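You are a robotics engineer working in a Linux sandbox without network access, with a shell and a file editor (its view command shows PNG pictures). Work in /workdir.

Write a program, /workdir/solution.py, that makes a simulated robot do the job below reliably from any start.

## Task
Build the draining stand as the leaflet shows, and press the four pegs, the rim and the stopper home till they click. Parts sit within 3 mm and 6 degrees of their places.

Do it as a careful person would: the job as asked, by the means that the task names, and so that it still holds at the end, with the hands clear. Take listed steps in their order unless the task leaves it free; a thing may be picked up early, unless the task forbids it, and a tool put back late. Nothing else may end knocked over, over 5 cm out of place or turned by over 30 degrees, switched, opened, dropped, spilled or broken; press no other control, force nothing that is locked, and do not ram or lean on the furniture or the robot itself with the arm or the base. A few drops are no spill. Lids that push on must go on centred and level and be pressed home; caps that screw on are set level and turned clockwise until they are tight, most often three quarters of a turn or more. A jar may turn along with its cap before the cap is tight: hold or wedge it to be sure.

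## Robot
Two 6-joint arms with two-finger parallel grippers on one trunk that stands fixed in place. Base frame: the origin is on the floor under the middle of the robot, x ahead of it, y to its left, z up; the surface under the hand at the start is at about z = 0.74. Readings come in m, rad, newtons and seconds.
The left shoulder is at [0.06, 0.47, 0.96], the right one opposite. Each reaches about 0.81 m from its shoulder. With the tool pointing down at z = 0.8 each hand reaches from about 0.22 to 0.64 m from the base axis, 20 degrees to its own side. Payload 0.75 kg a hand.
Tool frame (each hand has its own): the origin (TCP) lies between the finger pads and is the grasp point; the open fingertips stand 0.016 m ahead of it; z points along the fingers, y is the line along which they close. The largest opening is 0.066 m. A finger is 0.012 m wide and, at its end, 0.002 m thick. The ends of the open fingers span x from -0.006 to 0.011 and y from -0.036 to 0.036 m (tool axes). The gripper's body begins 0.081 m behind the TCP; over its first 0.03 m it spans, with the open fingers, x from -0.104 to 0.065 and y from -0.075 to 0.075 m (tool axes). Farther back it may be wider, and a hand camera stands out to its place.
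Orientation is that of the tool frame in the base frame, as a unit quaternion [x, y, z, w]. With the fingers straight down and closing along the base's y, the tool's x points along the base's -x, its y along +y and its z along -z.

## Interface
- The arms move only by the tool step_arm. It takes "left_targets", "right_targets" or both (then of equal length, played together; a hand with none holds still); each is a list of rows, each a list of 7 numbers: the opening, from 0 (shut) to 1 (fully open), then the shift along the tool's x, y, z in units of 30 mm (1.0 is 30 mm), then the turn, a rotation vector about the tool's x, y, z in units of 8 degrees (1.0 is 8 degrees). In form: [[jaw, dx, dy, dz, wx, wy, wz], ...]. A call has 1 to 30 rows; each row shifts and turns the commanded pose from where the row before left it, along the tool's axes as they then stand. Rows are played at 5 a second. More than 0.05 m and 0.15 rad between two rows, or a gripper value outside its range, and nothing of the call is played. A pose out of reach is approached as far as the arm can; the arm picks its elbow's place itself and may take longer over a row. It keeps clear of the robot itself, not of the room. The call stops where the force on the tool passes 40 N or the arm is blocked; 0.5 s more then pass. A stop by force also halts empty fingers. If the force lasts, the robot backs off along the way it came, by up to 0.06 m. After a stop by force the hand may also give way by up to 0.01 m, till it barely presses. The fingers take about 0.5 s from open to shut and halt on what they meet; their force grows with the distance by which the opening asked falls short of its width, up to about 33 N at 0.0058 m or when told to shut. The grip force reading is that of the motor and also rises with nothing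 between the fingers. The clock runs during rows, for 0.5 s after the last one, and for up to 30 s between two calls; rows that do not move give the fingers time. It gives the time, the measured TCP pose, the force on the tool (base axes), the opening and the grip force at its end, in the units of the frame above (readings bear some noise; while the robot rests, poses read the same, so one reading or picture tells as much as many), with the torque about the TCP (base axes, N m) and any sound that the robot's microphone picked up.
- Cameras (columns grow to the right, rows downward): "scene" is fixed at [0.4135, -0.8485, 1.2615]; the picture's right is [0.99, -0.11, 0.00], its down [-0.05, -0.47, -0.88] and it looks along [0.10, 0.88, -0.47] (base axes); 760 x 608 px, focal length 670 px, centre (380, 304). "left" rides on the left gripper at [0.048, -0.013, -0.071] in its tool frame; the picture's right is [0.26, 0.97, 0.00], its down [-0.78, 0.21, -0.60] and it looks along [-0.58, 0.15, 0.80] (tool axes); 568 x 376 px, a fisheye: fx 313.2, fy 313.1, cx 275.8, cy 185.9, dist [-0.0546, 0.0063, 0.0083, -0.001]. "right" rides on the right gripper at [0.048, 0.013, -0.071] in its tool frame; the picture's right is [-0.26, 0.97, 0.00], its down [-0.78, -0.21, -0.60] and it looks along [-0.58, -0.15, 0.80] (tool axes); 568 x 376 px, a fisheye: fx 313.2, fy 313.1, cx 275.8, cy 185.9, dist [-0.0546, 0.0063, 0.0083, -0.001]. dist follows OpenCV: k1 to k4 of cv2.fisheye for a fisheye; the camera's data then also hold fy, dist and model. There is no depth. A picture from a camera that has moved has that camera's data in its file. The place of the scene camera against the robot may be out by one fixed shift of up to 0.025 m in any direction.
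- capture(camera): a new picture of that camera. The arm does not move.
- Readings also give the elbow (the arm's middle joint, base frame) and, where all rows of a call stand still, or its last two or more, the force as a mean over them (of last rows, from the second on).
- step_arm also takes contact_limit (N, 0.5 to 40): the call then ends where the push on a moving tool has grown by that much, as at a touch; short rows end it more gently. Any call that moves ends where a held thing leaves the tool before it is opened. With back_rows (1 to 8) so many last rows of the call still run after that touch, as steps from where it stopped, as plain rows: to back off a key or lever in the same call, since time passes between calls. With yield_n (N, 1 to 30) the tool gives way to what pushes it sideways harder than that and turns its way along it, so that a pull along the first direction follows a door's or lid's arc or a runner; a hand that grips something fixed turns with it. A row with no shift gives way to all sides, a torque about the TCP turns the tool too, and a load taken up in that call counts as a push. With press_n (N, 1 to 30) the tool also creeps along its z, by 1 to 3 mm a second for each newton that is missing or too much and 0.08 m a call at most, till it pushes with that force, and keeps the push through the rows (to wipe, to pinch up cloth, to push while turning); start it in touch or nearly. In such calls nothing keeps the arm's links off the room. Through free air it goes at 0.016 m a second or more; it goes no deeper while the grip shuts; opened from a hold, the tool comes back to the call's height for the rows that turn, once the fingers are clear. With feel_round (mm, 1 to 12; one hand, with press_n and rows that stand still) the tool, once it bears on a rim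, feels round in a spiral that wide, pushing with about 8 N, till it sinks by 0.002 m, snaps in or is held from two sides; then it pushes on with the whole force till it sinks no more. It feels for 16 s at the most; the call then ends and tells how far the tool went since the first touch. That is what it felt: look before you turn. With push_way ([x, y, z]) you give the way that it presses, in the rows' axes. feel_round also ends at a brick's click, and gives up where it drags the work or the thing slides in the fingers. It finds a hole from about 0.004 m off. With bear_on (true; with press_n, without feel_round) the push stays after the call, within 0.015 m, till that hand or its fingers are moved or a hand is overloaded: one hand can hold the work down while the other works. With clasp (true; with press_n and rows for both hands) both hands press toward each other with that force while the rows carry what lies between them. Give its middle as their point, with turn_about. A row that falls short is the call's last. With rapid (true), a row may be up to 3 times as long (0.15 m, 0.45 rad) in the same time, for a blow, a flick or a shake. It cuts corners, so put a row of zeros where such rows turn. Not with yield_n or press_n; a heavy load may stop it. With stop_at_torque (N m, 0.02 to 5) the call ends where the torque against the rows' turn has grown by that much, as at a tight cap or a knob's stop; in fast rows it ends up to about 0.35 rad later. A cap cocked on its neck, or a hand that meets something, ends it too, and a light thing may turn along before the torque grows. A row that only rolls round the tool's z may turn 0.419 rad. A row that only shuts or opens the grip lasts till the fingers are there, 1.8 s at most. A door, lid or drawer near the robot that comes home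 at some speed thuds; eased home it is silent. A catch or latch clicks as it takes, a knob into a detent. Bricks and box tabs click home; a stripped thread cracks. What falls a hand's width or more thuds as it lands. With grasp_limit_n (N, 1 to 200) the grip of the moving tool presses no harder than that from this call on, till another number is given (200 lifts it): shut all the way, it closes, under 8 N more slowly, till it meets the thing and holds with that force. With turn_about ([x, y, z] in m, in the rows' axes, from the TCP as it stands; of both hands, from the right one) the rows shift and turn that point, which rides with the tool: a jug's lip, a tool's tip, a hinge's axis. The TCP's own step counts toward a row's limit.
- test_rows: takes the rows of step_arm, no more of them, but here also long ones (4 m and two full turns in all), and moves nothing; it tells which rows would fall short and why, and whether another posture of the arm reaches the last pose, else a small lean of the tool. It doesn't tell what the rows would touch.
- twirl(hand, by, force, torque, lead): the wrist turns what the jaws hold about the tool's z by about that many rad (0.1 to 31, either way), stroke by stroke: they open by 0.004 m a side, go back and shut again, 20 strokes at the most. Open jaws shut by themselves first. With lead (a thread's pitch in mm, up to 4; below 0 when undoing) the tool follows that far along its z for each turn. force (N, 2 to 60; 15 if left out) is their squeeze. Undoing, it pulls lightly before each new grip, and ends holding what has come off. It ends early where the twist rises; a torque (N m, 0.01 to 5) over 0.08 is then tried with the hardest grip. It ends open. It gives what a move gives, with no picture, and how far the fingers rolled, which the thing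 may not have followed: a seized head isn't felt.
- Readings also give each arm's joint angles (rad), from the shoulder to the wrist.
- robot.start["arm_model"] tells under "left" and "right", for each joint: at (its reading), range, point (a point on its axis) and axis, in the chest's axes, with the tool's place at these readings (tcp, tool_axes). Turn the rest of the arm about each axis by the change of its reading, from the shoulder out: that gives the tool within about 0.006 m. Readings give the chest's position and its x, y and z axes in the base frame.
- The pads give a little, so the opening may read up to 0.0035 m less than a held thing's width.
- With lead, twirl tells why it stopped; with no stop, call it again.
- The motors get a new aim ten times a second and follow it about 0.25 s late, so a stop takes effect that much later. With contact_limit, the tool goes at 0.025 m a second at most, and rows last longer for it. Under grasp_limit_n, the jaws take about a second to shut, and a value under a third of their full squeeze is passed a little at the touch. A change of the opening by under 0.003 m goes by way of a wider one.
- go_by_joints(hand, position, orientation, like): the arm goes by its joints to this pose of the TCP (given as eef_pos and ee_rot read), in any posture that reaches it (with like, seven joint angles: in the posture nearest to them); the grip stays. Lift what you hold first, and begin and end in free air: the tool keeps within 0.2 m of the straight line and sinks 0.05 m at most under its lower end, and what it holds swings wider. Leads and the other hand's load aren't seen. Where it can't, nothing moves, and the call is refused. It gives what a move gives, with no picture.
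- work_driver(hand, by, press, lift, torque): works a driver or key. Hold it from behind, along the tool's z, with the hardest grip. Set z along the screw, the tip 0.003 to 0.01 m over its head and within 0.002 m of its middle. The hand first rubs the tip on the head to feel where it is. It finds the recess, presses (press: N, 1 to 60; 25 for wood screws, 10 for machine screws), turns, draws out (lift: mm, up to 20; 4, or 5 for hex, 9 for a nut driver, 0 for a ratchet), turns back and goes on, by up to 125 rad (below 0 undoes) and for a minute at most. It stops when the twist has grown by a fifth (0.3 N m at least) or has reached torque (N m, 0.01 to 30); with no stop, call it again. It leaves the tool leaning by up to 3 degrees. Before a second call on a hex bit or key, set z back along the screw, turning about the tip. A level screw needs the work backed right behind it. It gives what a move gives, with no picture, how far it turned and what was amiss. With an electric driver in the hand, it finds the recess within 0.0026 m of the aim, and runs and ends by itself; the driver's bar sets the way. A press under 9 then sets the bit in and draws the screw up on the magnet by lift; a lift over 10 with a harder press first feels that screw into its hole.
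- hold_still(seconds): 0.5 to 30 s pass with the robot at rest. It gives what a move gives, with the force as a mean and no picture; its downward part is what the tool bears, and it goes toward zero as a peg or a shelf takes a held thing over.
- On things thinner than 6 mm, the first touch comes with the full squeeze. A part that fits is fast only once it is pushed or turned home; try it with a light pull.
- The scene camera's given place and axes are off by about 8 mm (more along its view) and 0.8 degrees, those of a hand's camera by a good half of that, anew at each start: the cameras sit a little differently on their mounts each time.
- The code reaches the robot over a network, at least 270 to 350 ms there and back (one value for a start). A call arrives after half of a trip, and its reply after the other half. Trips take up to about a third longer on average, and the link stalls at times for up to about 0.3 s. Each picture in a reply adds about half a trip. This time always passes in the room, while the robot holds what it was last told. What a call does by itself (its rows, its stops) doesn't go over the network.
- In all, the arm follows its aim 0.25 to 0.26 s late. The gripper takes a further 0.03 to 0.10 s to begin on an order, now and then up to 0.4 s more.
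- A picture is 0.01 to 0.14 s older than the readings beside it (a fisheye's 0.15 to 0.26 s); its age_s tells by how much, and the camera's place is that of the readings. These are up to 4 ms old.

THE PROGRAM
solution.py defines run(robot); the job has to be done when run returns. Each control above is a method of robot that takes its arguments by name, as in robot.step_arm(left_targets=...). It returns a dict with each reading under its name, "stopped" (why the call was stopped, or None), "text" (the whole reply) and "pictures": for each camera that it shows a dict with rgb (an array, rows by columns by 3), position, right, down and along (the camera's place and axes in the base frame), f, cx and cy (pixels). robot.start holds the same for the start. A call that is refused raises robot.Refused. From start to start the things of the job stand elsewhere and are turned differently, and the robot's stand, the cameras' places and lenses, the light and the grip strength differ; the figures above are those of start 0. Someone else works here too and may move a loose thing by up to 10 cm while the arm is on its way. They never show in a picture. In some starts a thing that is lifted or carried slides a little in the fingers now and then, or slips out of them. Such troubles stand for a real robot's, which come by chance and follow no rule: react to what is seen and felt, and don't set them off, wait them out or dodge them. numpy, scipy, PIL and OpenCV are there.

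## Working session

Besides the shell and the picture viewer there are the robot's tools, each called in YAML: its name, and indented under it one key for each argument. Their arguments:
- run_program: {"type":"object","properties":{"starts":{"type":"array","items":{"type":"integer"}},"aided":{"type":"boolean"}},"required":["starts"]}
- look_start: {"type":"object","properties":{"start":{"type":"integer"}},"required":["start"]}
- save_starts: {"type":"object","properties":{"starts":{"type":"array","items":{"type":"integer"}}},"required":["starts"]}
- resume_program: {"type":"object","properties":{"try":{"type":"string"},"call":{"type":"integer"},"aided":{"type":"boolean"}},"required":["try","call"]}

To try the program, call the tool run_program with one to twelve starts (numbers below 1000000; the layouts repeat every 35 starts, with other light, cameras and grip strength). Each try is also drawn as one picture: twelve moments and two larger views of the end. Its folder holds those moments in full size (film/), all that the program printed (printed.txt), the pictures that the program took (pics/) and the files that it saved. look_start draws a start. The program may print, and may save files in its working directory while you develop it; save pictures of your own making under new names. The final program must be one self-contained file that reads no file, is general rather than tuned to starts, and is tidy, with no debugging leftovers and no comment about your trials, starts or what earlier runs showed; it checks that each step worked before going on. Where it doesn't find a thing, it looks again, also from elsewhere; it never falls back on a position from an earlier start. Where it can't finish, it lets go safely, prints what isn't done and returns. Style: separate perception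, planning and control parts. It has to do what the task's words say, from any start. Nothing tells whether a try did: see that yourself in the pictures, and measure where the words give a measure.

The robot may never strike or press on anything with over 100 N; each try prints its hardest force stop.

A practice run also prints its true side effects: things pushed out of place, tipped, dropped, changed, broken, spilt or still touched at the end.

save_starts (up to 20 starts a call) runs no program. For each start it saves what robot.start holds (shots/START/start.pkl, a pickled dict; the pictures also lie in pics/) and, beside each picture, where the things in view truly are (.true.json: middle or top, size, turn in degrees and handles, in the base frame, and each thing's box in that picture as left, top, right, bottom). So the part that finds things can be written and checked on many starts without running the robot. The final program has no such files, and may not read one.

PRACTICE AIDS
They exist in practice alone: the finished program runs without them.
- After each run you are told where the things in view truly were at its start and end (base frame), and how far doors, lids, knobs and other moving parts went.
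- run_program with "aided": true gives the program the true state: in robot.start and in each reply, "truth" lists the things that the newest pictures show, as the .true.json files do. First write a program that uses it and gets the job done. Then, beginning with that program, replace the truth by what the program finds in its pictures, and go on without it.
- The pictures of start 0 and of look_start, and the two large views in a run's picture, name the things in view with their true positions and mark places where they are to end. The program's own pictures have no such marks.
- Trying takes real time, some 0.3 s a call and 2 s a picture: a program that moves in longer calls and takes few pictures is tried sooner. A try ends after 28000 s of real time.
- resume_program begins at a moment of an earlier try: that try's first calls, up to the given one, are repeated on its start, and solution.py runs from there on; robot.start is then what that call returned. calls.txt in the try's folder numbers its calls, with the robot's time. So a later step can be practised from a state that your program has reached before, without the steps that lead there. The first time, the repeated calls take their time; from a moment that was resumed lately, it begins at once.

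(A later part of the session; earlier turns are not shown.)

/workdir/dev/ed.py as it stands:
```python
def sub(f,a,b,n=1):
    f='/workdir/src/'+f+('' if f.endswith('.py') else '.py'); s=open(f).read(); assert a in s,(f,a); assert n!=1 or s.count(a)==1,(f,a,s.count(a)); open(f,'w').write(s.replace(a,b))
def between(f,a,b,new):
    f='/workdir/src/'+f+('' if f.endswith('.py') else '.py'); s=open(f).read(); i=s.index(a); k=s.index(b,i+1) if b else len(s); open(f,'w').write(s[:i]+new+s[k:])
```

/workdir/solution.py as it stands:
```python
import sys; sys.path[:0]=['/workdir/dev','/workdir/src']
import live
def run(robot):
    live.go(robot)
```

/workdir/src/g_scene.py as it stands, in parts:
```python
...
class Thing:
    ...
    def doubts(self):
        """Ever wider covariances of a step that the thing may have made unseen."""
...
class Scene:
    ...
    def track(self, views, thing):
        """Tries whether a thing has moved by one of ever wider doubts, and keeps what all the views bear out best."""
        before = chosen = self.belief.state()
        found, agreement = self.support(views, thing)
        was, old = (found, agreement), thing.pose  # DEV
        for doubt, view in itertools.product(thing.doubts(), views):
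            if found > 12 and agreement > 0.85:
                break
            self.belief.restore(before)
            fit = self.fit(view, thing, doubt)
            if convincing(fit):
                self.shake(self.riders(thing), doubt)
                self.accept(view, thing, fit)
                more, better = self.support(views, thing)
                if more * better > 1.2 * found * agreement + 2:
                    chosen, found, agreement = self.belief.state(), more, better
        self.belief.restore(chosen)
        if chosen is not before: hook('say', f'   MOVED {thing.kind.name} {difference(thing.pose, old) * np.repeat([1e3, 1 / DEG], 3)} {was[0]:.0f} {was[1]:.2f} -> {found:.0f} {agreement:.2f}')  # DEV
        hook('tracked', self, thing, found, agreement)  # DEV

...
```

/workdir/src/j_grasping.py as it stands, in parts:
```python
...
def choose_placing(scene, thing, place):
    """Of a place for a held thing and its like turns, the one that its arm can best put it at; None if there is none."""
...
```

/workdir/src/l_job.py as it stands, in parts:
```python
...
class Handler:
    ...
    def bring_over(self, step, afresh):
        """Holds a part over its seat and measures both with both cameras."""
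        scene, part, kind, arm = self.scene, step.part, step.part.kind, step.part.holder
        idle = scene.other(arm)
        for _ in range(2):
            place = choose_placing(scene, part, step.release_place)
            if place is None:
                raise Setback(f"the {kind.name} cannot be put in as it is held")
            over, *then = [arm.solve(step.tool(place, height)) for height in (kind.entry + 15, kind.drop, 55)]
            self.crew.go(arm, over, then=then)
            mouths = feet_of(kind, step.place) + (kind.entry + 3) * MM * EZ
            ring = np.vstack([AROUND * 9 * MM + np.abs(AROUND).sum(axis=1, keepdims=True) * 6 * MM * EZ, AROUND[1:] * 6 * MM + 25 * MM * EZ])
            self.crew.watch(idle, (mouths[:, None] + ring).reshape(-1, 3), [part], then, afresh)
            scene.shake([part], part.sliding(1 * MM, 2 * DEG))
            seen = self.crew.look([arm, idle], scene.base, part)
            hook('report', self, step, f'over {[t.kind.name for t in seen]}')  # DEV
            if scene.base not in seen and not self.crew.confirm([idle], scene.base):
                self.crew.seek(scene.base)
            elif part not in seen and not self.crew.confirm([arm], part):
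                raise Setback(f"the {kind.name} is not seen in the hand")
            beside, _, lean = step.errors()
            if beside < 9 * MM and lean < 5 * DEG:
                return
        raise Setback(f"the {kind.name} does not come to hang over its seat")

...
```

```bash
cd /workdir; sed -n 420,590p src/l_job.py; cat src/e_fitting.py
```

```text
    def choose_part(self, step):
        """Gives a step the one of the like parts that is best to take; returns that grasp, or None."""
        scene, best, chosen = self.scene, None, step
        rivals = [other for other in self.steps() if other is not step and other.part.kind is step.part.kind and other.part.found and not other.done]
        if not rivals or step.engaged or entangled(scene, step.part) or gone_astray(scene, step, rivals[-1]):
            rivals = []
        for other in [step] + rivals:
            if best is None or best.cost > 1.2:
                grasp = best_grasp(scene, other.part, step.release_place[None], beat=best.cost - 0.4 if best else np.inf)
                best, chosen = (grasp, other) if grasp else (best, chosen)
        step.part, chosen.part = chosen.part, step.part
        return best

    def fetch(self, step):
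        """Takes a step's part with a grip that suits its seat, by way of a better spot if need be."""
        grasp = self.choose_part(step)
        if grasp is None and not step.engaged and self.make_room(step.part):
            grasp = self.choose_part(step)
        scene, part = self.scene, step.part
        if not step.engaged and (grasp is None or grasp.cost > 2.5):
            cost, first, spot = plan_staging(scene, part, step.release_place, straight_on=True)
            hook('say', f' direct {grasp and grasp.cost} staged {cost}')  # DEV
            if first and (grasp is None or cost < grasp.cost):
                self.handler.put_aside(part, first, spot)
                self.find_all()
                grasp = best_grasp(scene, part, step.release_place[None])
            elif grasp is None:
                if entangled(scene, part) or not self.suit_base([step]):
                    self.remove(part)
                grasp = best_grasp(scene, part, step.release_place[None])
        if grasp is None:
            raise Setback(f"no hand can take the {part.kind.name} to its seat")
        self.handler.take(part, grasp)

    def insert(self, step, attempt):
        """Takes a held part over its seat, into it and home."""
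        scene, handler = self.scene, self.handler
        try:
            if not step.engaged:
                handler.bring_over(step, afresh=attempt % 3 == 2)
                handler.enter(step, spread=min(attempt, 3) * 0.6 * MM)
            if not step.part.kind.drop:
                handler.press(step)
        except Setback:
            if not (step.part.holder and (self.crew.ear.clicked or step.engaged)):
                raise
        finally:
            scene.shake(scene.stand(), lying_flat(0.7 * MM, 0.3 * DEG, 0, 0))
            for carrier in step.carriers:
                scene.shake([carrier.part], lying_flat(0.25 * MM, 0.1 * DEG, 0, 0))
        if not handler.is_in(step):
            raise Setback(f"the {step.part.kind.name} has not gone into its seat")

    def turn_sleeve(self, rim_step):
        """The sleeve's ends look alike, but the rim clicks into one alone: takes the rim off and opens the sleeve's step again."""
        if rim_step.engaged and not rim_step.part.holder:
            self.remove(rim_step.part)
        self.scene.sleeve.turn_over()
        self.scene.sleeve.rests_on, rim_step.presses = None, 0
        hook('say', 'TURN SLEEVE')  # DEV

    def mount(self, step, attempt):
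        """Does a step, or goes on with it from wherever its part is."""
        scene, handler = self.scene, self.handler
        for other in filter(None, map(scene.held, scene.arms)):
            if other is not step.part:
                handler.discard(other)
        self.find_all()
        if step.part is scene.rim and scene.sleeve.toppled and step.presses >= 2 and not step.clicked:
            return self.turn_sleeve(step)
        if step.home and step.fast and not step.part.holder:
            step.part.rests_on = scene.base
            return
        if not step.engaged:
            self.prepare(step)
            if step.part.holder and choose_placing(scene, step.part, step.release_place) is None:
                handler.discard(step.part)
        if not step.part.holder:
            self.fetch(step)
            if not step.engaged:
                handler.lift(step.part)
            elif step.presses % 2 == 0 and step.presses and not step.home:
                handler.withdraw(step)
        if not self.crew.ear.clicked:
            self.insert(step, attempt)
        handler.leave(step)

    def inspect(self, attempt):
        """Looks over the stand from several sides; a part that neither shows at home nor carries parts that do is no longer done."""
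        scene, crew, seen = self.scene, self.crew, set()
        doubted = [step for step in self.steps() if not step.clicked and step.part is not scene.grid]
        for _ in range(3):
            for arm in scene.arms:
                crew.watch(arm, np.array([step.part.middle for step in doubted]), [step.part for step in doubted], afresh=True)
            views = [crew.hands[arm].snap() for arm in scene.arms]
            scene.observe(views, scene.base)
            seen |= {step for step in self.steps() if any(shows_home(scene, view, step) for view in views)}
            doubted = [step for step in doubted if step not in seen
                       and np.mean([other in seen for other in self.steps() if step in other.carriers] or 0) < 0.5]
            hook('say', f'   inspect {len(seen)} seen, doubted {[step.part.kind.name for step in doubted]}')  # DEV
            if not doubted:
                return
        for step in doubted:
            if not crew.confirm(scene.arms, step.part):
                step.part.lose()
            elif not step.home:
                step.part.rests_on = None

    def persist(self, action, *arguments, attempts):
        """Tries an action until it works or runs into a second dead end; tells whether it worked."""
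        dead_ends = 0
        for attempt in range(attempts):
            try:
                if attempt:
                    self.handler.recover()
                action(*arguments, attempt)
                return True
            except (Setback, np.linalg.LinAlgError) as setback:
                print(f"Setback: {setback}.")
                hook('say', f'SETBACK {setback}')  # DEV
                dead_ends += isinstance(setback, DeadEnd)
                if dead_ends == 2:
                    break
        return False

    def build(self):
        """Does the first open step until there is none; tells whether that worked."""
        for _ in range(len(self.steps()) + 8):
            step = next((step for step in self.steps() if not step.done), None)
            if step: hook('checkpoint', self, step.part)  # DEV
            if step is None or not self.persist(self.mount, step, attempts=12):
                return step is None
        return False

    def finish(self, attempt):
        """Puts down whatever is still held and takes both hands clear."""
        self.handler.recover()
        for thing in filter(None, map(self.scene.held, self.scene.arms)):
            self.handler.discard(thing)
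        for arm in self.scene.arms:
            self.crew.park(arm)

    def work(self):
        try:
            if self.stretches or self.persist(self.take_stock, attempts=3):
                if self.build() and self.persist(self.inspect, attempts=2):
                    self.build()
        finally:
            self.persist(self.finish, attempts=3)
        self.report()

    def report(self):
        left = [step.part.kind.name for step in self.steps() if not step.done]
        silent = [step.part.kind.name for step in self.steps() if step.done and step.part.kind.clicks and not step.clicked]
        if silent:
            print("Pressed home, but not heard to click:", ", ".join(silent))
        if left or not self.stretches:
            print("Not done:", ", ".join(left) or "the whole stand")
        elif not silent:
            print("The stand is built.")


def run(robot):
    Builder(robot).work()
from d_camera import *  # DEV
# ======================================================================================
# Perception, part 2: laying a shape over a picture until its edges fit.
# ======================================================================================

EDGE_NOISE = 0.7            # px, of one edge sample
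OUTLINE_BIAS = 0.25         # px by which blur may swell or shrink a whole outline


def shown_edges(picture, shape, place, others):
    """The edges of a thing that a picture should show, and their share of all that face the camera.

    An outline does not count where something of its own colour lies behind it.
    """
    eye = picture.pose[:3, 3]
    edges = shape.edges(carry(inverse(place), eye))
    points = carry(place, edges.point)
    keep, sights = picture.open_at(picture.project(points)), unit(points - eye)
    for other, other_place in others:
        if keep.any():
            back, alike = inverse(other_place), (edges.kind[keep] == OUTLINE) & np.isin(edges.colour[keep], list(other.colours))
            ends = points[keep] + np.where(alike, 0.5, -3 * MM)[:, None] * sights[keep]
            keep[keep] = ~other.hides(carry(back, eye), carry(back, ends), -1 * MM if other is MAT.shape else 0.9 * MM)
    return edges[keep], edges.weight[keep].sum() / max(edges.weight.sum(), 1e-9)


class Overlay:
    """Edges as they show in a picture, and how they move there with a step of their thing."""

    def __init__(self, picture, edges, place):
        self.edges = edges
        points = carry(place, edges.point)
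        self.pixels = picture.project(points)
        shift = np.stack([(picture.project(points + 1e-5 * axis) - self.pixels) / 1e-5 for axis in np.eye(3)], axis=2)
        self.motion = np.concatenate([shift, np.cross((points - place[:3, 3])[:, None], shift)], axis=2)
        normals = unit(np.einsum("nij,nj->ni", shift, edges.tangent @ place[:3, :3].T))[:, ::-1] * (1, -1)
        inward = np.einsum("nij,nj->ni", shift, edges.inward @ place[:3, :3].T)
        self.normals = np.where((np.sum(normals * inward, axis=1) > 0)[:, None], -normals, normals)
        self.slope = np.einsum("ni,nij->nj", self.normals, self.motion)

    def doubt(self, covariance):
        """By how many pixels the edges may be off."""
        return float(np.sqrt(np.mean(np.sum(self.slope @ covariance * self.slope, axis=1))))


@dataclass
class Fit:
    """Where a thing fits a picture best, what that tells about its pose, and how well it fits."""
    pose: np.ndarray
    information: np.ndarray
    pull: np.ndarray            # the gradient that the edges still have against the prior
    share: float                # the share of the thing's edges that show
    shown: float                # the number of edge samples that show
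    found: float                # the number of those that were found in their places
    surprise: float             # the distance from the prior, in standard deviations
    overlay: Overlay  # DEV
    hits: np.ndarray  # DEV

    @property
    def agreement(self):
        return self.found / self.shown


def merit(fit):
    return fit.found * fit.agreement if fit else 0.0


class Blobs:
    """A picture's colour maps, blurred to several scales, for finding a thing from far off."""

    def __init__(self, picture, maps=None):
        self.picture, self.maps, self.blurred = picture, dict(maps or {}), {}

    def map(self, colour, scale):
        picture = self.picture
        if colour not in self.maps:
            self.maps[colour] = spot_map(picture, picture.spots) if colour == STEEL else picture.colours[colour]
        if (colour, scale) not in self.blurred:
            known = (picture.blocked == 0).astype(np.float32)
            size = (2 * int(scale * 1.2) + 1,) * 2
            total, count = (cv2.blur(cv2.blur(m, size), size) for m in (self.maps[colour] * known, known))
            self.blurred[colour, scale] = total / np.maximum(count, 0.05)
        return self.blurred[colour, scale]

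    def scores(self, overlay, steps, scale):
        """How well the outlines fit the colours after each of many steps."""
        edges = overlay.edges
        pixels = overlay.pixels + (steps @ overlay.motion.reshape(-1, 6).T).reshape(len(steps), -1, 2)
        usable = self.picture.open_at(pixels.reshape(-1, 2)).reshape(pixels.shape[:2])
        response = np.zeros(pixels.shape[:2])
        for colour in np.unique(edges.colour):
            mine = edges.colour == colour
            image, across = self.map(colour, scale), overlay.normals[mine] * (scale + 1.5)
            if colour == STEEL:
                response[:, mine] = sample(image, pixels[:, mine])
            else:
                response[:, mine] = sample(image, pixels[:, mine] - across) - sample(image, pixels[:, mine] + across)
        return np.mean(response * usable, axis=1)


def spot_map(picture, spots):
    image = np.zeros((picture.height, picture.width), np.float32)
    for spot in spots.astype(int):
        cv2.circle(image, tuple(map(int, spot)), 3, 1.0, -1)
    return image


def coarse_overlay(picture, shape, place, others):
    edges, _ = shown_edges(picture, shape, place, others)
    edges = edges[(edges.kind == OUTLINE) | (edges.kind == SPOT)]
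    return Overlay(picture, edges[::len(edges) // 130 + 1], place) if len(edges) >= 8 else None


def search(blobs, shape, place, covariance, others):
    """The pose within the prior at which a thing's outline fits the colours best, by annealed sampling."""
    random = np.random.default_rng(0)
    stiffness, spread, best = np.linalg.inv(covariance), covariance, place
    for _ in range(7):
        overlay = coarse_overlay(blobs.picture, shape, best, others)
        if overlay is None:
            break
        doubt = overlay.doubt(spread)
        scale = 8 if doubt > 14 else 4 if doubt > 6 else 2 if doubt > 2.5 else 1
        steps = random.standard_normal((500, 6)) @ np.linalg.cholesky(spread).T
        steps[0] = 0
        offsets = steps + difference(best, place)
        scores = blobs.scores(overlay, steps, scale)
        scores -= 0.006 * max(scores.max(), 0.05) * np.sum(offsets @ stiffness * offsets, axis=1)
        elite = steps[np.argsort(-scores)[:30]]
        best = nudged(best, elite[:5].mean(axis=0))
        spread = 0.8 * np.cov(elite.T) + 0.1 * spread
        if doubt < 1.5:
            break
    return best


def refine(picture, shape, start, place, covariance, others, reaches):
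    """Pulls a thing from a starting pose onto the nearest edges; place and covariance are its prior."""
    stiffness = np.zeros((7, 7))
    stiffness[:6, :6], stiffness[6, 6] = np.linalg.inv(covariance), OUTLINE_BIAS ** -2
    best = start
    for k, reach in enumerate(reaches):
        if k == 0 or k == len(reaches) - 1 or reaches[k - 1] > 4:
            edges, share = shown_edges(picture, shape, best, others)
            if len(edges) < 8:
                return None
        overlay = Overlay(picture, edges, best)
        offset, strength = picture.find_edges(overlay.pixels, overlay.normals, edges, reach)
        slope = np.c_[overlay.slope, edges.kind == OUTLINE]
        step, prior = np.zeros(7), np.r_[difference(best, place), 0]
        for width in np.maximum(np.array([1, 0.6, 0.4, 0.3]) * reach, 0.9):
            weight = strength * edges.weight / (1 + ((offset - slope @ step) / width) ** 2) ** 2 / max(EDGE_NOISE, reach / 4) ** 2
            information = slope.T @ (slope * weight[:, None])
            step = np.linalg.solve(information + stiffness, slope.T @ (weight * offset) - stiffness @ prior)
        best = nudged(best, step[:6])
    hits = edges.weight * ramp(strength, 0.1, 0.5) * (np.abs(offset - slope @ step) < 1.1)
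    information = information[:6, :6] - np.outer(information[6, :6], information[6, :6]) / (information[6, 6] + stiffness[6, 6])
    moved = difference(best, place)
    pull = stiffness[:6, :6] @ moved
    return Fit(best, information, pull, share, edges.weight.sum(), hits.sum(), float(np.sqrt(moved @ pull)), overlay, hits)  # DEV
    return Fit(best, information, pull, share, edges.weight.sum(), hits.sum(), float(np.sqrt(moved @ pull)))


def align(picture, shape, place, covariance, others=(), blobs=None):
    """The best fit of a thing in a picture, given its prior; None if too little of it shows."""
    edges, _ = shown_edges(picture, shape, place, others)
    if len(edges) < 8:
        return None
    doubt = Overlay(picture, edges, place).doubt(covariance)
    if doubt < 1.0:
        return refine(picture, shape, place, place, covariance, others, (3, 2))
    fits = [refine(picture, shape, place, place, covariance, others, (8, 5, 3, 2) if doubt > 2 else (5, 3, 2))]
    if doubt > 3 and (doubt > 6 or fits[0] is None or fits[0].agreement < 0.7):
        start = search(blobs or Blobs(picture), shape, place, covariance, others)
        fits.append(refine(picture, shape, start, place, covariance, others, (3, 3, 2, 2) if shape is SLEEVE.shape else (7, 4, 3, 2)))
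    return max(fits, key=merit)
```

```bash
cd /workdir; for r in runs/018_start*; do echo "== $r"; grep -c . $r/say.txt; grep -n "MOVED" $r/say.txt | cut -c1-200; done
```

```text
== runs/018_start104
317
46:100    MOVED hoop [ 0.86  0.81 -0.71  0.67  0.37 -0.08] 60 0.83 -> 72 0.97
237:382    MOVED peg [ 3.71 20.26  2.06 12.46 -2.03 -0.01] 47 0.73 -> 57 0.76
251:402    MOVED peg [  6.65 -17.07  15.55  -9.68  -4.23  -0.01] 79 0.61 -> 109 0.92
296:460    MOVED hoop [-2.06  2.28 -1.12  1.09  1.48  0.14] 66 0.82 -> 79 0.94
297:460    MOVED sleeve [-0.71 -0.34 -0.91 -1.23  2.25 -0.01] 12 0.32 -> 41 0.45
== runs/018_start18
317
115:184    MOVED hoop [-0.51  0.81 -0.89  0.76 -0.36 -0.86] 41 0.71 -> 46 0.81
149:225    MOVED sleeve [ 0.19 -1.53 -0.78  0.12  0.48 -0.06] 127 0.55 -> 162 0.70
155:239    MOVED sleeve [-1.02  1.3   0.44  0.43  0.22  0.2 ] 117 0.71 -> 131 0.78
271:409    MOVED peg holder [ 0.01 -2.76 -0.01 -0.   -0.   -0.2 ] 30 0.55 -> 50 0.93
305:455    MOVED hoop [ 0.23  1.01 -1.43  2.55 -0.26 -0.02] 148 0.79 -> 167 0.89
== runs/018_start19
304
67:126    MOVED hoop [ 2.45  3.72 -2.76  2.45  0.11 -0.45] 112 0.81 -> 133 0.88
158:265    MOVED sleeve [ 1.   -1.23 -1.83 -0.66 -0.41 -0.01] 90 0.62 -> 128 0.88
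276:423    MOVED peg holder [ 0.16 -3.35 -0.01 -0.    0.   -0.09] 93 0.68 -> 107 0.80
== runs/018_start22
305
13:36    MOVED peg bar [-14.37  -5.35  -1.17   0.24  -0.09   1.92] 2 0.01 -> 111 0.65
164:279    MOVED rim [-1.68 -1.12 -1.17 -0.15  0.15 -0.02] 86 0.59 -> 133 0.91
189:315    MOVED stopper [ 0.77 -6.24 -0.67 -4.13  0.49 -0.03] 22 0.67 -> 27 0.90
285:455    MOVED peg bar [-5.59  0.39  1.63  0.04  2.69  0.14] 53 0.28 -> 82 0.45
299:458    MOVED peg bar [ 5.09  0.57 -0.75 -0.06 -2.1  -0.13] 9 0.09 -> 74 0.96
== runs/018_start23
367
60:108    MOVED hoop [-0.04  2.37 -1.3   1.82 -0.07 -0.61] 45 0.83 -> 56 0.92
143:213    MOVED hoop holder [-0.91  3.49 -0.02  0.    0.   -0.13] 235 0.55 -> 403 0.91
144:213    MOVED hoop [ 1.6  -0.44 -0.12 -0.37  0.53  0.32] 60 0.83 -> 69 0.92
159:233    MOVED hoop holder [-0.   -2.23  0.07 -0.01 -0.01 -0.15] 161 0.65 -> 223 0.92
174:254    MOVED hoop [ 0.22  0.61 -0.78  0.5  -0.12 -0.71] 44 0.69 -> 51 0.79
335:481    MOVED peg bar [-3.47  2.3  -1.21  0.89  7.82  0.16] 57 0.21 -> 52 0.34
== runs/018_start25
290
64:117    MOVED hoop [-0.07 -0.04 -1.46  0.2  -0.11 -0.8 ] 51 0.84 -> 57 0.98
== runs/018_start26
296
161:258    MOVED sleeve [ 0.8  -1.37 -1.44 -0.81 -0.03 -0.52] 104 0.67 -> 121 0.78
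284:423    MOVED sleeve [-0.25 -0.16 -0.09  0.73  0.24 -0.46] 28 0.51 -> 29 0.69
== runs/018_start27
318
22:62    MOVED rail [ 0.43  1.17 -0.43  0.09 -1.   -0.01] 147 0.85 -> 165 0.96
135:216    MOVED hoop [-0.46  0.57 -1.02  0.36  0.25 -0.7 ] 40 0.68 -> 47 0.82
178:275    MOVED sleeve [ 2.15  0.01 -0.41 -0.25 -0.64 -1.35] 99 0.67 -> 110 0.75
194:295    MOVED rim [ 0.61 -1.89 -1.07  0.03 -0.11  0.  ] 35 0.26 -> 117 0.93
305:444    MOVED hoop [-0.68 -0.13 -1.33  0.02  0.36 -0.05] 66 0.85 -> 73 0.94
306:444    MOVED peg bar [-0.3   0.53  0.5   0.19  0.87 -0.13] 108 0.40 -> 123 0.48
== runs/018_start30
343
283:475    MOVED peg bar [-3.56 -0.06 -4.25  0.67 -9.67 -0.  ] 16 0.22 -> 68 0.94
303:501    MOVED peg bar [-0.12 -5.9  -3.3  -2.25 -6.96  0.27] 55 0.65 -> 72 0.86
309:530    MOVED peg bar [ 2.81 -0.   -4.   -0.44  9.18 -0.03] 22 0.27 -> 73 0.87
== runs/018_start31
348
12:36    MOVED rail [-0.34  0.41 -1.04  0.05  0.08 -0.03] 165 0.76 -> 183 0.84
188:308    MOVED peg bar [-0.18  1.78 -0.45  0.13  0.21  0.09] 139 0.77 -> 157 0.87
294:451    MOVED peg bar [-4.29  1.08 -0.11  0.65  9.53  0.79] 60 0.20 -> 48 0.36
== runs/018_start32
351
282:478    MOVED peg bar [ 1.83  0.02 -3.1  -0.07  6.69 -0.08] 20 0.27 -> 67 0.90
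293:492    MOVED peg bar [ 0.07 -0.01 -1.57 -0.16  3.32  0.09] 55 0.80 -> 63 0.93
309:513    MOVED peg bar [-0.22  0.02 -1.4   0.04  2.71  0.09] 49 0.71 -> 65 0.96
316:521    MOVED peg bar [-0.1  -0.04  2.03  0.19 -4.66  0.02] 45 0.64 -> 65 0.91
329:538    MOVED peg bar [-0.3  -0.08 -1.28 -0.05  2.49 -0.  ] 48 0.73 -> 63 0.97
== runs/018_start82
329
26:83    MOVED base [52.05  0.42  0.02 -0.02  0.    0.44] 63 0.22 -> 214 0.86
197:360    MOVED peg holder [ 0.41 -2.56 -0.   -0.   -0.    0.07] 70 0.81 -> 78 0.94
280:483    MOVED peg holder [-1.34 -0.4  -0.   -0.    0.    0.63] 102 0.71 -> 115 0.80
294:501    MOVED peg [ 0.67 -2.75 -1.14 -0.3   0.    0.08] 93 0.79 -> 115 0.95
310:523    MOVED peg bar [-5.47  0.48  1.82 -1.04  2.17  0.4 ] 91 0.25 -> 96 0.34
324:525    MOVED peg bar [ 4.03  0.87 -2.52  1.02  0.4  -0.26] 3 0.04 -> 66 0.96
```

```bash
cd /workdir/dev; cat > /tmp/e1.py <<'EOF'
from ed import *
sub('g_scene', '''        for doubt, view in itertools.product(thing.doubts(), views):
            if found''', '''        for (wide, doubt), view in itertools.product(enumerate(thing.doubts()), views):
            if found''', 1)
sub('g_scene', '''                if more * better > 1.2 * found * agreement + 2:''', '''                if more * better > (1.5 if wide and better < 0.85 else 1.2) * found * agreement + 2:''', 1)
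sub('l_job', '''        for _ in range(2):
            place = choose_placing(scene, part, step.release_place)''', '''        for elsewhere in (afresh, True):
            place = choose_placing(scene, part, step.release_place)''', 1)
sub('l_job', '''[part], then, afresh)
            scene.shake''', '''[part], then, elsewhere)
            scene.shake''', 1)
EOF
PYTHONPATH=. python /tmp/e1.py; cat jobs.py; cat ../mk.py; cat ../src/i_planning.py
```

```text
from live import *
def drops(B,p=0.6,kinds=None,which=(0,1,2),most=9):
    inject(B,p,kinds)
    if not B.stretches: B.persist(B.take_stock,attempts=2)
    try:
        skip=set()
        for _ in range(26):
            step=next((st for k in which for st in B.stretches[k] if not st.done and st not in skip and all(c.done for c in st.carriers)),None)
            if step is None: break
            hook('checkpoint',B,step.part)
            if not B.persist(B.mount,step,attempts=most):
                hook('checkpoint',B,step.part); hook('say','GIVEN UP'); print('GIVEN UP',step.part.kind.name); skip.add(step)
                B.persist(B.finish,attempts=2)
                B.scene.things=[t for t in B.scene.things if t.found]
    finally: B.persist(B.finish,attempts=2)
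def late(B): drops(B,0.8,None,(1,2))
def early(B): drops(B,0.7,[HOOP],(0,))
def mixed(B): (early if int(abs(B.scene.left.joints[0])*1e4)%3==0 else late)(B)
def tell(B,words=('sleeve',)):
    R=B.crew.hands[B.scene.left].robot
    for t in R.capture(camera='scene').get('truth') or []:
        if any(w in t['name'] for w in words): print({k:v for k,v in t.items() if k!='box'})
def rimtest(B):
    tell(B); B.scene.sleeve.turn_over(); B.scene.sleeve.toppled=True; B.stretches[1].pop(); drops(B,0,[],(1,)); tell(B)
"""mk.py            -> dev stub for a whole run
mk.py RUN CALL [job] -> dev stub that resumes from a checkpoint
mk.py final      -> the self-contained program"""
import sys,glob,re
a=sys.argv[1:]
if a[:1]==['final']:
    text='\n\n'.join(''.join(l for l in open(f) if not l.rstrip().endswith('# DEV')).strip('\n')+'\n' for f in sorted(glob.glob('/workdir/src/[a-z]_*.py')))
    text=re.sub(r'\n{4,}','\n\n\n',text)
    text=text.replace('surprise: float','surprise: float').replace('float(np.sqrt(moved @ pull)),\n               )','float(np.sqrt(moved @ pull)))')
    open(a[1] if len(a)>1 else '/workdir/solution.py','w').write(text)
else:
    args=''
    if a:
        d=glob.glob(f'/workdir/runs/{a[0]}*')[0]; args=f", resume='{d}/cp{int(a[1]):04d}.pkl', base={a[1]}"
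        if len(a)>2: args+=f", job=__import__('jobs').{a[2]}"
    open('/workdir/solution.py','w').write(f"import sys; sys.path[:0]=['/workdir/dev','/workdir/src']\nimport live\ndef run(robot):\n    live.go(robot{args})\n")
from h_finding import *  # DEV
# ======================================================================================
# Planning, part 1: room to move, and ways through it.
# ======================================================================================

FAR = 40 * MM               # clearances are not told beyond this
TRAVEL_ROOM = 22 * MM       # kept on the way, save near its ends
TIGHT_ROOM = np.array([14, 14, 22]) * MM        # will do where it spares a long detour
MAX_SPAN = 0.598            # from the shoulder to the wrist

FINGER_POINTS = np.vstack([Hull(hull).surface(spacing * MM) for hull, spacing in zip(finger_hulls(0)[::2], (7, 13, 14))])
BODY_POINTS = {side: np.vstack([Hull(hull).surface(17 * MM) for hull in body_hulls(side)]) for side in (1, -1)}


# The forearm is flat near the wrist: balls at shares of the way to the elbow, and so far to the side along the wrist's axis.
FOREARM = np.array([(share, side * MM) for share in np.arange(0, 0.95, 0.075) for side in ((-28, 0, 28) if share < 0.4 else (0,))])
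ARM_RADIUS = 27 * MM


def gripper_points(arm, gap):
    """Points on the gripper in the tool's frame, and the room that each needs: none at the fingertips."""
    finger = FINGER_POINTS + (0, gap / 2, 0)
    points = np.vstack([finger, finger * (1, -1, 1), BODY_POINTS[arm.side]])
    return points, 7 * MM * ramp(-points[:, 2], 0, 80 * MM)


def arm_body(arm, joints=None):
    """An arm as an obstacle: shapes with their poses."""
    elbow, wrist, tool = arm.links(arm.joints if joints is None else joints)
    line = np.vstack([np.linspace(wrist, elbow, 10), np.linspace(elbow, arm.chain.shoulder, 10)])
    return [(gripper_shape(arm.side, round(arm.gap, 2)), tool), (Shape([], [Beads(line / MM, 48)]), np.eye(4))]


@lru_cache(maxsize=None)
def gripper_shape(side, gap):
    return Shape([], [Hull(hull) for hull in finger_hulls(gap) + body_hulls(side)])


def within_limits(arm, joints):
    """Which postures lie inside the joints' ranges, with the elbow and the wrist still bent."""
    low, high = arm.chain.limits.T + [[0.04], [-0.04]]
    span = np.linalg.norm(arm.chain.links(np.nan_to_num(joints))[1] - arm.chain.shoulder, axis=-1)
    return np.all((joints > low) & (joints < high), axis=-1) & (joints[..., 4] > 0.2) & (span < MAX_SPAN)


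def strain(arm, joints):
    """How awkward postures are: 0 in the middle of the reach, about 1 at its ends."""
    span = np.linalg.norm(arm.chain.links(joints)[1] - arm.chain.shoulder, axis=-1)
    return ramp(span, 0.55, MAX_SPAN) ** 2 + ramp(-joints[..., 4], -0.6, -0.2) ** 2 \
        + ramp(np.abs(joints[..., 5]), 2.4, 3.0) ** 2 + ramp(np.abs(joints[..., 3]), 1.2, 2.4) ** 2 + ramp(joints[..., 4], 1.9, 2.2)


class Room:
    """How far an arm stays from everything else. With load, what it holds counts as part of it."""

    def __init__(self, scene, arm, gap=None, ignore=(), load=True, alone=False):
        self.scene, self.arm, held = scene, arm, scene.held(arm)
        self.points, self.radii = gripper_points(arm, arm.gap if gap is None else gap)
        if held and load:
            skin = carry(held.unknown.value, held.shape.skin)
            self.points, self.radii = np.vstack([self.points, skin]), np.r_[self.radii, np.zeros(len(skin))]
        self.obstacles = scene.bodies(held, *ignore) + scene.surroundings()
        self.partner = [] if alone else arm_body(scene.other(arm))
        self.floor = TABLE_TOP + 0.125 * scene.searching

    def clearance(self, joints):
        """The clearance at each of many postures."""
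        return self.gaps(joints).min(axis=1)

    def gaps(self, joints):
        """The clearances at each of many postures: from the floor and the trunk, from the obstacles, and from the other arm."""
        elbow, wrist, tools = self.arm.links(joints)
        forearms = wrist[:, None] + FOREARM @ np.stack([elbow - wrist, unit(np.cross(elbow - wrist, tools[:, :3, 2]))], axis=1)
        return self.around(tools, np.concatenate([forearms, self.arm.chain.knuckle(joints)[:, None]], axis=1))

    def around(self, tools, balls=None):
        """The same for the gripper at many poses, and for the rest of the arm if its balls are given."""
        points, radii = self.points @ np.swapaxes(tools[:, :3, :3], 1, 2) + tools[:, None, :3, 3], self.radii
        if balls is not None:
            points, radii = np.concatenate([points, balls], axis=1), np.r_[radii, np.full(balls.shape[1], ARM_RADIUS)]
        radii, flat = np.tile(radii, len(tools)), points.reshape(-1, 3)
        gaps = np.full((3, len(flat)), FAR)
        gaps[0] = np.minimum(flat[:, 2] - self.floor, np.maximum(flat[:, 0] - 0.2, flat[:, 2] - 0.88)) - radii
        for row, bodies in zip(gaps[1:], (self.obstacles, self.partner)):
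            for shape, place in bodies:
                middle, half = carry(place, shape.middle), np.abs(place[:3, :3]) @ (shape.high - shape.middle) + FAR + 10 * MM
                near = np.flatnonzero(np.abs(flat[:, 2] - middle[2]) < half[2])
                near = near[(np.abs(flat[near, 1] - middle[1]) < half[1]) & (np.abs(flat[near, 0] - middle[0]) < half[0])]
                if len(near):
                    row[near] = np.minimum(row[near], shape.distance(carry(inverse(place), flat[near])) - radii[near])
        return np.minimum(gaps.reshape(3, len(tools), -1).min(axis=2).T, FAR)


def sweep_length(arm, a, b):
    """About how far the fastest point of the gripper travels between postures."""
    first, second = arm.chain.forward(a), arm.chain.forward(b)
    twist = np.linalg.norm(first[..., :3, :3] - second[..., :3, :3], axis=(-2, -1)) / np.sqrt(2)
    return np.linalg.norm(first[..., :3, 3] - second[..., :3, 3], axis=-1) + 0.11 * twist


def joint_line(arm, a, b, spacing):
    rough = np.linspace(a, b, 9)
    return np.linspace(a, b, int(sweep_length(arm, rough[:-1], rough[1:]).sum() / spacing) + 2)


def straight_line(arm, start, goal, spacing):
    """The postures along a straight way between two poses of the tool."""
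    step = difference(goal, start)
    count = int((norm(step[:3]) + 0.11 * norm(step[3:])) / spacing) + 1
    return arm.solve(np.array([nudged(start, step * t) for t in np.arange(1, count + 1) / count]))


def raised(arm, joints, height, way=EZ):
    """A posture with the tool farther along some way, drawn toward the shoulder if need be; None if there is none."""
    wrist, tool = arm.links(joints)[1:]
    inward = unit((arm.chain.shoulder - wrist) * (1, 1, 0))
    options = arm.solve(shifted(tool, height * way + np.outer(np.arange(0, 0.5, 0.05) * height, inward)))
    fine = within_limits(arm, options) & (np.abs(options - joints).max(axis=1) < 1.2)
    return options[np.argmax(fine)] if fine.any() else None


def hazards(scene, thing, postures):
    """How much harm the fall of a held thing would do at each of some postures: from high up, onto other things or off the table."""
    places = thing.holder.tool(postures) @ thing.unknown.value
    middles = places[:, :3, :3] @ thing.shape.middle + places[:, :3, 3]
    fall = np.maximum((places[:, 2, :3] @ thing.shape.skin[::4].T).min(axis=1) + places[:, 2, 3] - MAT_TOP, 0)
    below = middles * (1, 1, 0) + (MAT_TOP + 10 * MM) * EZ
    nearest = np.min([shape.bounds.distance(carry(inverse(place), below)) for shape, place in scene.bodies(thing, scene.mat)], axis=0)
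    inland = carry(inverse(scene.mat.pose), middles)[:, 0] - TABLE_FRONT
    return 1 + fall / 0.02 + 3 * ramp(-nearest, -0.05, 0) + 20 * ramp(-inland, -0.07 - fall, 0)


def way_costs(scene, arm, ways):
    """The length of each of some ways; with a load, each stretch counts by the harm that a fall would do there."""
    held, lines = scene.held(arm), np.linspace(ways[:, :-1], ways[:, 1:], 7, axis=2)
    lengths = sweep_length(arm, lines[:, :, :-1], lines[:, :, 1:])
    halfway = (lines[:, :, :-1] + lines[:, :, 1:]) / 2
    weights = hazards(scene, held, halfway.reshape(-1, 6)).reshape(lengths.shape) if held else 1
    return np.sum(lengths * weights, axis=(1, 2)) + 0.05 * np.count_nonzero(lengths[:, :, 0], axis=1)


def low_points(room, thing, goal, random, count=150):
    """Free postures beside the straight way of a held thing, in which it is turned as at the start, as at the goal or in between."""
    arm, middle = room.arm, carry(thing.unknown.value, thing.shape.middle)
    shares = random.uniform(0.1, 0.9, (count, 1))
    turned = arm.tool(arm.joints + np.clip(shares + random.integers(-1, 2, (count, 1)), 0, 1) * (goal - arm.joints))[:, :3, :3]
    points = thing.middle + shares * (carry(arm.tool(goal), middle) - thing.middle) + random.normal((0, 0, 0.015), (0.06, 0.05, 0.02), (count, 3))
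    postures = arm.solve(pose(points - turned @ middle, turned))
    postures = postures[within_limits(arm, postures)]
    return postures[room.clearance(postures) > TRAVEL_ROOM] if len(postures) else postures


def ways_to(room, goal):
    """Ways to a posture, each by five postures: up, across by way of some point or straight, and down."""
    arm, start, held, random = room.arm, room.arm.joints, room.scene.held(room.arm), np.random.default_rng(0)
    ups, downs = ([end] + [q for q in (raised(arm, end, h) for h in (0.025, 0.05, 0.1, 0.16)) if q is not None] for end in (start, goal))
    pairs = sorted(itertools.product(range(len(ups)), range(len(downs))), key=sum)
    ways = [(start, ups[i], ups[i], downs[k], goal) for i, k in pairs]
    for attempt in range(60):
        up, down = ups[random.integers(len(ups))], downs[random.integers(len(downs))]
        via = up + random.uniform(0, 1, 6) * (down - up) + random.normal(0, 0.1 + attempt / 150, 6) - (0, 0.35, -0.25, 0, 0, 0)
        ways += [(start, up, via, down, goal)] * bool(within_limits(arm, via))
    if held:
        ways += [(start, ups[i], via, downs[k], goal) for via in low_points(room, held, goal, random) for i, k in pairs[:6]]
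    return np.array(ways)


def route(room, goal):
    """Legs through free air from the arm's posture to another, each as postures and clearances; None if there is no way."""
    arm, ends, ways, legs = room.arm, np.array([room.arm.joints, goal]), ways_to(room, goal), {}
    at_ends = room.gaps(ends)

    def leg(a, b, wanted):
        key = (a.tobytes(), b.tobytes())
        if key not in legs:
            line = joint_line(arm, a, b, 14 * MM)
            away = np.maximum([sweep_length(arm, line, end) - 20 * MM for end in ends], 0)
            legs[key] = line, room.gaps(line), np.min(at_ends[:, None] + 0.25 * away[..., None], axis=0)
        line, gaps, near_ends = legs[key]
        return (line, gaps.min(axis=1)) if np.all(gaps > np.minimum(near_ends, wanted) - 2.5 * MM) else None

    costs = np.outer(way_costs(room.scene, arm, ways), (1, 1.5))
    for number, tight in zip(*np.unravel_index(np.argsort(costs, axis=None), costs.shape)):
        stretches = [(a, b, TIGHT_ROOM if tight else TRAVEL_ROOM) for a, b in zip(ways[number], ways[number, 1:]) if norm(a - b) > 1e-6]
        if all(leg(*stretch) for stretch in stretches):
            return [leg(*stretch) for stretch in stretches]
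    return None


# ======================================================================================
# Planning, part 2: where to look from.
# ======================================================================================


def looking(arm, eye, target):
    """The posture that puts the hand's camera at one point with another in the clear upper part of its picture."""
    along = unit(np.subtract(target, eye))
    right = unit(np.cross(EZ, along))
    camera = pose(eye, np.c_[right, np.cross(along, right), along] @ turn(-EX * 8 * DEG))
    return arm.solve(camera @ inverse(arm.mount.value))


def seen_from(scene, arm, joints, points, own=()):
    """Which of some points the hand's camera would see at a posture; own are the things that they lie on."""
    camera = arm.tool(joints) @ arm.mount.value
    eye = camera[:3, 3]
    shown = arm.lens.open_at(arm.lens.pixels(carry(inverse(camera), points)), 20)
    bodies = scene.bodies(scene.mat, *own) + arm_body(scene.other(arm))
    shown[shown] = ~hidden(bodies, eye, points[shown] + 3 * MM * unit(eye - points[shown]), 0)
    return shown


def view_worth(scene, arm, joints, points, own, beside):
    """How much a posture's view tells about some points; best from near by, and across the line of sight from beside."""
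    way = points.mean(axis=0) - (arm.tool(joints) @ arm.mount.value)[:3, 3]
    worth = seen_from(scene, arm, joints, points, own).mean() ** 1.5 * min(0.15 / norm(way), 1)
    worth *= 1 - 0.5 * ramp(-unit(way)[2], 0.7, 1.0) - 0.5 * ramp(unit(way)[2], -0.3, -0.1)
    for eye in beside:
        worth *= 0.35 + 0.65 * ramp(angle_between(way, points.mean(axis=0) - eye), 0.1, 0.9)
    return worth


def vantage(scene, arm, points, own, beside, keep_off, random, nearest=0.13):
    """A free posture from which the hand's camera sees some points well, with its worth; keep_off are further obstacles."""
    count = 4000
    lean = np.c_[random.normal(0, 0.55, (count, 2)), np.zeros(count)]
    axes = Rotation.from_rotvec(lean).as_matrix() @ about_z(random.uniform(-np.pi, np.pi, count)) @ UPTURNED @ arm.mount.value[:3, :3]
    ways = unit(np.c_[random.uniform(-0.35, 0.35, count), random.uniform(-0.4, 0.05, count), np.ones(count)])
    distances = random.uniform(nearest, 0.34, count)
    sights = np.einsum("nij,nj->ni", axes, ways)
    joints = arm.solve(pose(points.mean(axis=0) - distances[:, None] * sights, axes) @ inverse(arm.mount.value))
    fine = within_limits(arm, joints) & (sights[:, 2] < -0.2)
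    joints, distances = joints[fine], distances[fine]
    effort = 1 + 0.08 * np.abs(joints - arm.joints).max(axis=1) + 0.1 * strain(arm, joints)
    room = Room(scene, arm, OPENING)
    room.obstacles += list(keep_off)
    best, order, tried = (None, 0.0, 0.0), np.argsort(distances * effort), 0
    for batch in np.array_split(order, len(order) // 40 + 1):
        if tried > 45 or not len(batch):
            break
        for k in batch[room.clearance(joints[batch]) > 25 * MM]:
            worth = view_worth(scene, arm, joints[k], points, own, beside)
            tried += 1
            if worth / effort[k] > best[2]:
                best = (joints[k], worth, worth / effort[k])
    return best[:2]
```

```bash
cd /workdir; python mk.py final; python -c "import solution"; wc solution.py; cp -r src old/src_019
```

```text
  3327  20951 172008 solution.py
```

run_program:
  starts: [109,121]

```text
start 109: the program ran to its end; ended at 913 s after 408 calls; force stops 0; side effects: none; picture: runs/019_start109/film.png
truly, at the start (base frame, m): draining base middle [0.525, 0.015, 0.763], turned -90.0 degrees; plate rail middle [0.551, 0.455, 0.749], turned 3.0 degrees; plate rail middle [0.42, 0.28, 0.761], turned -90.0 degrees; peg bar middle [0.331, 0.116, 0.762], turned -88.0 degrees; plate hoop middle [0.55, 0.385, 0.802], turned -90.0 degrees; plate hoop middle [0.55, 0.349, 0.802], turned -90.0 degrees; plate hoop middle [0.55, 0.313, 0.802], turned -90.0 degrees; plate hoop middle [0.55, 0.277, 0.802], turned -90.0 degrees; plate hoop middle [0.55, 0.241, 0.802], turned -90.0 degrees; plate hoop middle [0.55, 0.205, 0.802], turned -90.0 degrees; drain grid middle [0.597, -0.43, 0.744], turned -68.0 degrees; cutlery sleeve middle [0.671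, -0.305, 0.782], turned -178.0 degrees; glass peg middle [0.585, -0.197, 0.806], turned -90.0 degrees; glass peg middle [0.585, -0.242, 0.806], turned -90.0 degrees; glass peg middle [0.585, -0.287, 0.806], turned -90.0 degrees; glass peg middle [0.585, -0.332, 0.806], turned -90.0 degrees
truly, at the end (base frame, m): draining base middle [0.48, 0.019, 0.763], turned -89.0 degrees; plate rail middle [0.482, 0.053, 0.769], turned 91.0 degrees; plate rail middle [0.552, 0.054, 0.769], turned -89.0 degrees; peg bar middle [0.418, 0.052, 0.77], turned -89.0 degrees; plate hoop middle [0.515, 0.124, 0.806], turned 91.0 degrees; plate hoop middle [0.516, 0.095, 0.806], turned -89.0 degrees; plate hoop middle [0.516, 0.068, 0.806], turned -89.0 degrees; plate hoop middle [0.517, 0.04, 0.806], turned -89.0 degrees; plate hoop middle [0.517, 0.012, 0.806], turned -89.0 degrees; plate hoop middle [0.518, -0.016, 0.806], turned -89.0 degrees; cutlery sleeve middle [0.528, -0.084, 0.802], turned -144.0 degrees; glass peg middle [0.416, 0.118, 0.814], turned -104.0 degrees; glass peg middle [0.417, 0.074, 0.814], turned -104.0 degrees; glass peg middle [0.418, 0.03, 0.814], turned -119.0 degrees; glass peg middle [0.419, -0.014, 0.814], turned -119.0 degrees; sleeve rim middle [0.528, -0.084, 0.846], turned -82.0 degrees
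The stand is built.

start 121: the program ran to its end; ended at 1223 s after 510 calls; force stops 0; side effects: none; picture: runs/019_start121/film.png
truly, at the start (base frame, m): draining base middle [0.525, 0.015, 0.763], turned -90.0 degrees; plate rail middle [0.351, 0.301, 0.761], turned -110.0 degrees; plate rail middle [0.445, 0.436, 0.759], turned -103.0 degrees; peg bar middle [0.334, -0.019, 0.762], turned -100.0 degrees; plate hoop middle [0.55, 0.385, 0.802], turned -90.0 degrees; plate hoop middle [0.55, 0.349, 0.802], turned -90.0 degrees; plate hoop middle [0.55, 0.313, 0.802], turned -90.0 degrees; plate hoop middle [0.55, 0.277, 0.802], turned -90.0 degrees; plate hoop middle [0.55, 0.241, 0.802], turned -90.0 degrees; plate hoop middle [0.55, 0.205, 0.802], turned -90.0 degrees; drain grid middle [0.494, -0.348, 0.756], turned 109.0 degrees; cutlery sleeve middle [0.59, -0.429, 0.782], turned -91.0 degrees; glass peg middle [0.585, -0.197, 0.806], turned -90.0 degrees; glass peg middle [0.585, -0.242, 0.806], turned -90.0 degrees; glass peg middle [0.585, -0.287, 0.806], turned -90.0 degrees; glass peg middle [0.585, -0.332, 0.806], turned -90.0 degrees
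truly, at the end (base frame, m): draining base middle [0.482, 0.021, 0.763], turned -89.0 degrees; plate rail middle [0.553, 0.056, 0.769], turned -89.0 degrees; plate rail middle [0.483, 0.055, 0.769], turned 91.0 degrees; peg bar middle [0.419, 0.054, 0.77], turned -89.0 degrees; plate hoop middle [0.517, 0.097, 0.806], turned 91.0 degrees; plate hoop middle [0.518, 0.069, 0.806], turned -89.0 degrees; plate hoop middle [0.518, 0.041, 0.806], turned -89.0 degrees; plate hoop middle [0.519, 0.013, 0.806], turned -89.0 degrees; plate hoop middle [0.519, -0.015, 0.806], turned -89.0 degrees; plate hoop middle [0.517, 0.125, 0.806], turned 91.0 degrees; cutlery sleeve middle [0.529, -0.082, 0.802], turned -131.0 degrees; glass peg middle [0.418, 0.12, 0.814], turned -89.0 degrees; glass peg middle [0.42, -0.012, 0.814], turned 156.0 degrees; glass peg middle [0.419, 0.076, 0.814], turned -119.0 degrees; glass peg middle [0.42, 0.032, 0.814], turned -119.0 degrees; sleeve rim middle [0.529, -0.082, 0.846], turned 79.0 degrees
Setback: the hoop does not enter its seat.
Setback: the hoop cannot be put in as it is held.
Setback: the hoop is not where it was.
Setback: the hoop is not where it was.
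Setback: the stopper does not enter its seat.
The stand is built.
```

View /workdir/runs/019_start121/film.png

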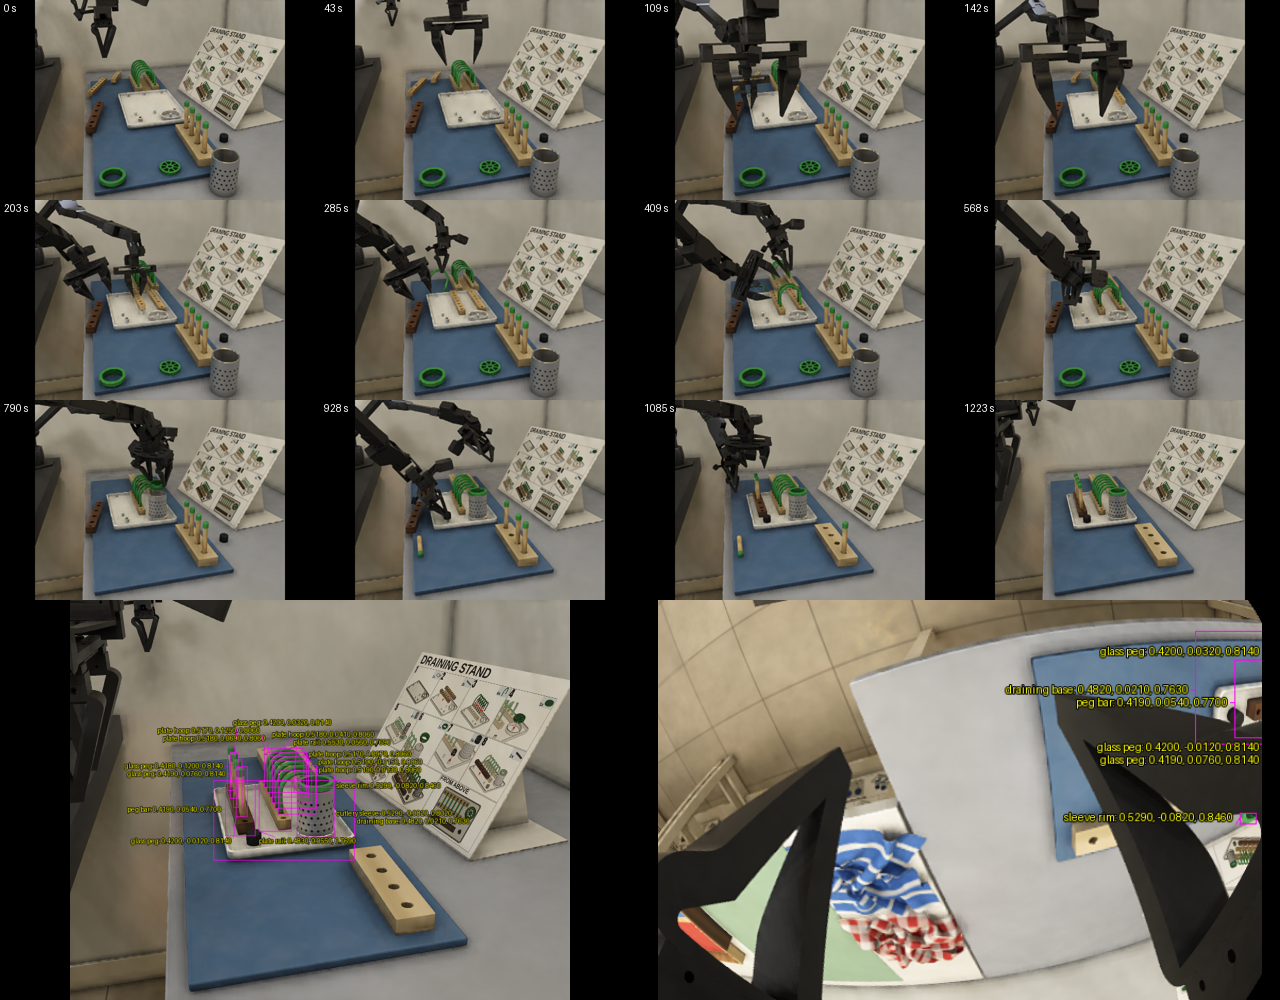

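```bash
cd /workdir; ls runs/019_start121 | head -20; ls runs/019_start121/pics | wc -l; head -c 1500 runs/019_start121/calls.txt; cat runs/019_start121/printed.txt
```

```text
calls.txt
film
film.png
pics
printed.txt
solution.py
308
1 3.1 s step_arm
2 6.4 s step_arm
3 6.8 s capture
4 9.9 s step_arm
5 10.3 s capture
6 13.4 s step_arm
7 13.8 s capture
8 16.8 s step_arm
9 17.2 s capture
10 20.1 s step_arm
11 20.5 s capture
12 23.2 s step_arm
13 23.5 s capture
14 26.7 s step_arm
15 27.0 s capture
16 31.2 s step_arm
17 31.5 s capture
18 36.1 s step_arm
19 39.9 s step_arm
20 40.3 s capture
21 43.2 s step_arm
22 43.5 s capture
23 46.7 s step_arm
24 47.0 s capture
25 50.1 s step_arm
26 50.4 s capture
27 53.4 s step_arm
28 53.9 s capture
29 56.4 s step_arm
30 56.7 s capture
31 60.0 s step_arm
32 60.3 s capture
33 64.5 s step_arm
34 64.9 s capture
35 97.2 s step_arm
36 97.5 s capture
37 100.4 s step_arm
38 102.4 s step_arm
39 103.8 s step_arm
40 105.7 s step_arm
41 108.5 s step_arm
42 110.4 s step_arm
43 114.4 s step_arm
44 114.7 s capture
45 121.9 s step_arm
46 124.9 s step_arm
47 125.2 s capture
48 128.1 s step_arm
49 129.9 s step_arm
50 131.4 s step_arm
51 133.7 s step_arm
52 134.0 s capture
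53 141.9 s step_arm
54 147.5 s step_arm
55 147.8 s capture
56 148.3 s capture
57 150.6 s step_arm
58 152.2 s step_arm
59 153.8 s step_arm
60 156.3 s step_arm
61 158.1 s step_arm
62 159.7 s step_arm
63 162.6 s step_arm
64 162.9 s capture
65 163.4 s capture
66 169.3 s step_arm
67 169.6 s capture
68 172.5 s step_arm
69 174.3 s step_arm
70 175.8 s step_arm
71 178.0 s step_arm
72 178.3 s capture
73 183.5 s step_arm
74 191.4 s step_arm
75 193.8 s step_arm
76 199.6 s step_arm
77 200.0 s capture
78 200.4 s capture
79 202.7 s step_aSetback: the hoop does not enter its seat.
Setback: the hoop cannot be put in as it is held.
Setback: the hoop is not where it was.
Setback: the hoop is not where it was.
Setback: the stopper does not enter its seat.
The stand is built.
```

```bash
cd /workdir; cp solution.py old/solution_019.py; python mk.py; cat solution.py
```

```text
import sys; sys.path[:0]=['/workdir/dev','/workdir/src']
import live
def run(robot):
    live.go(robot)
```

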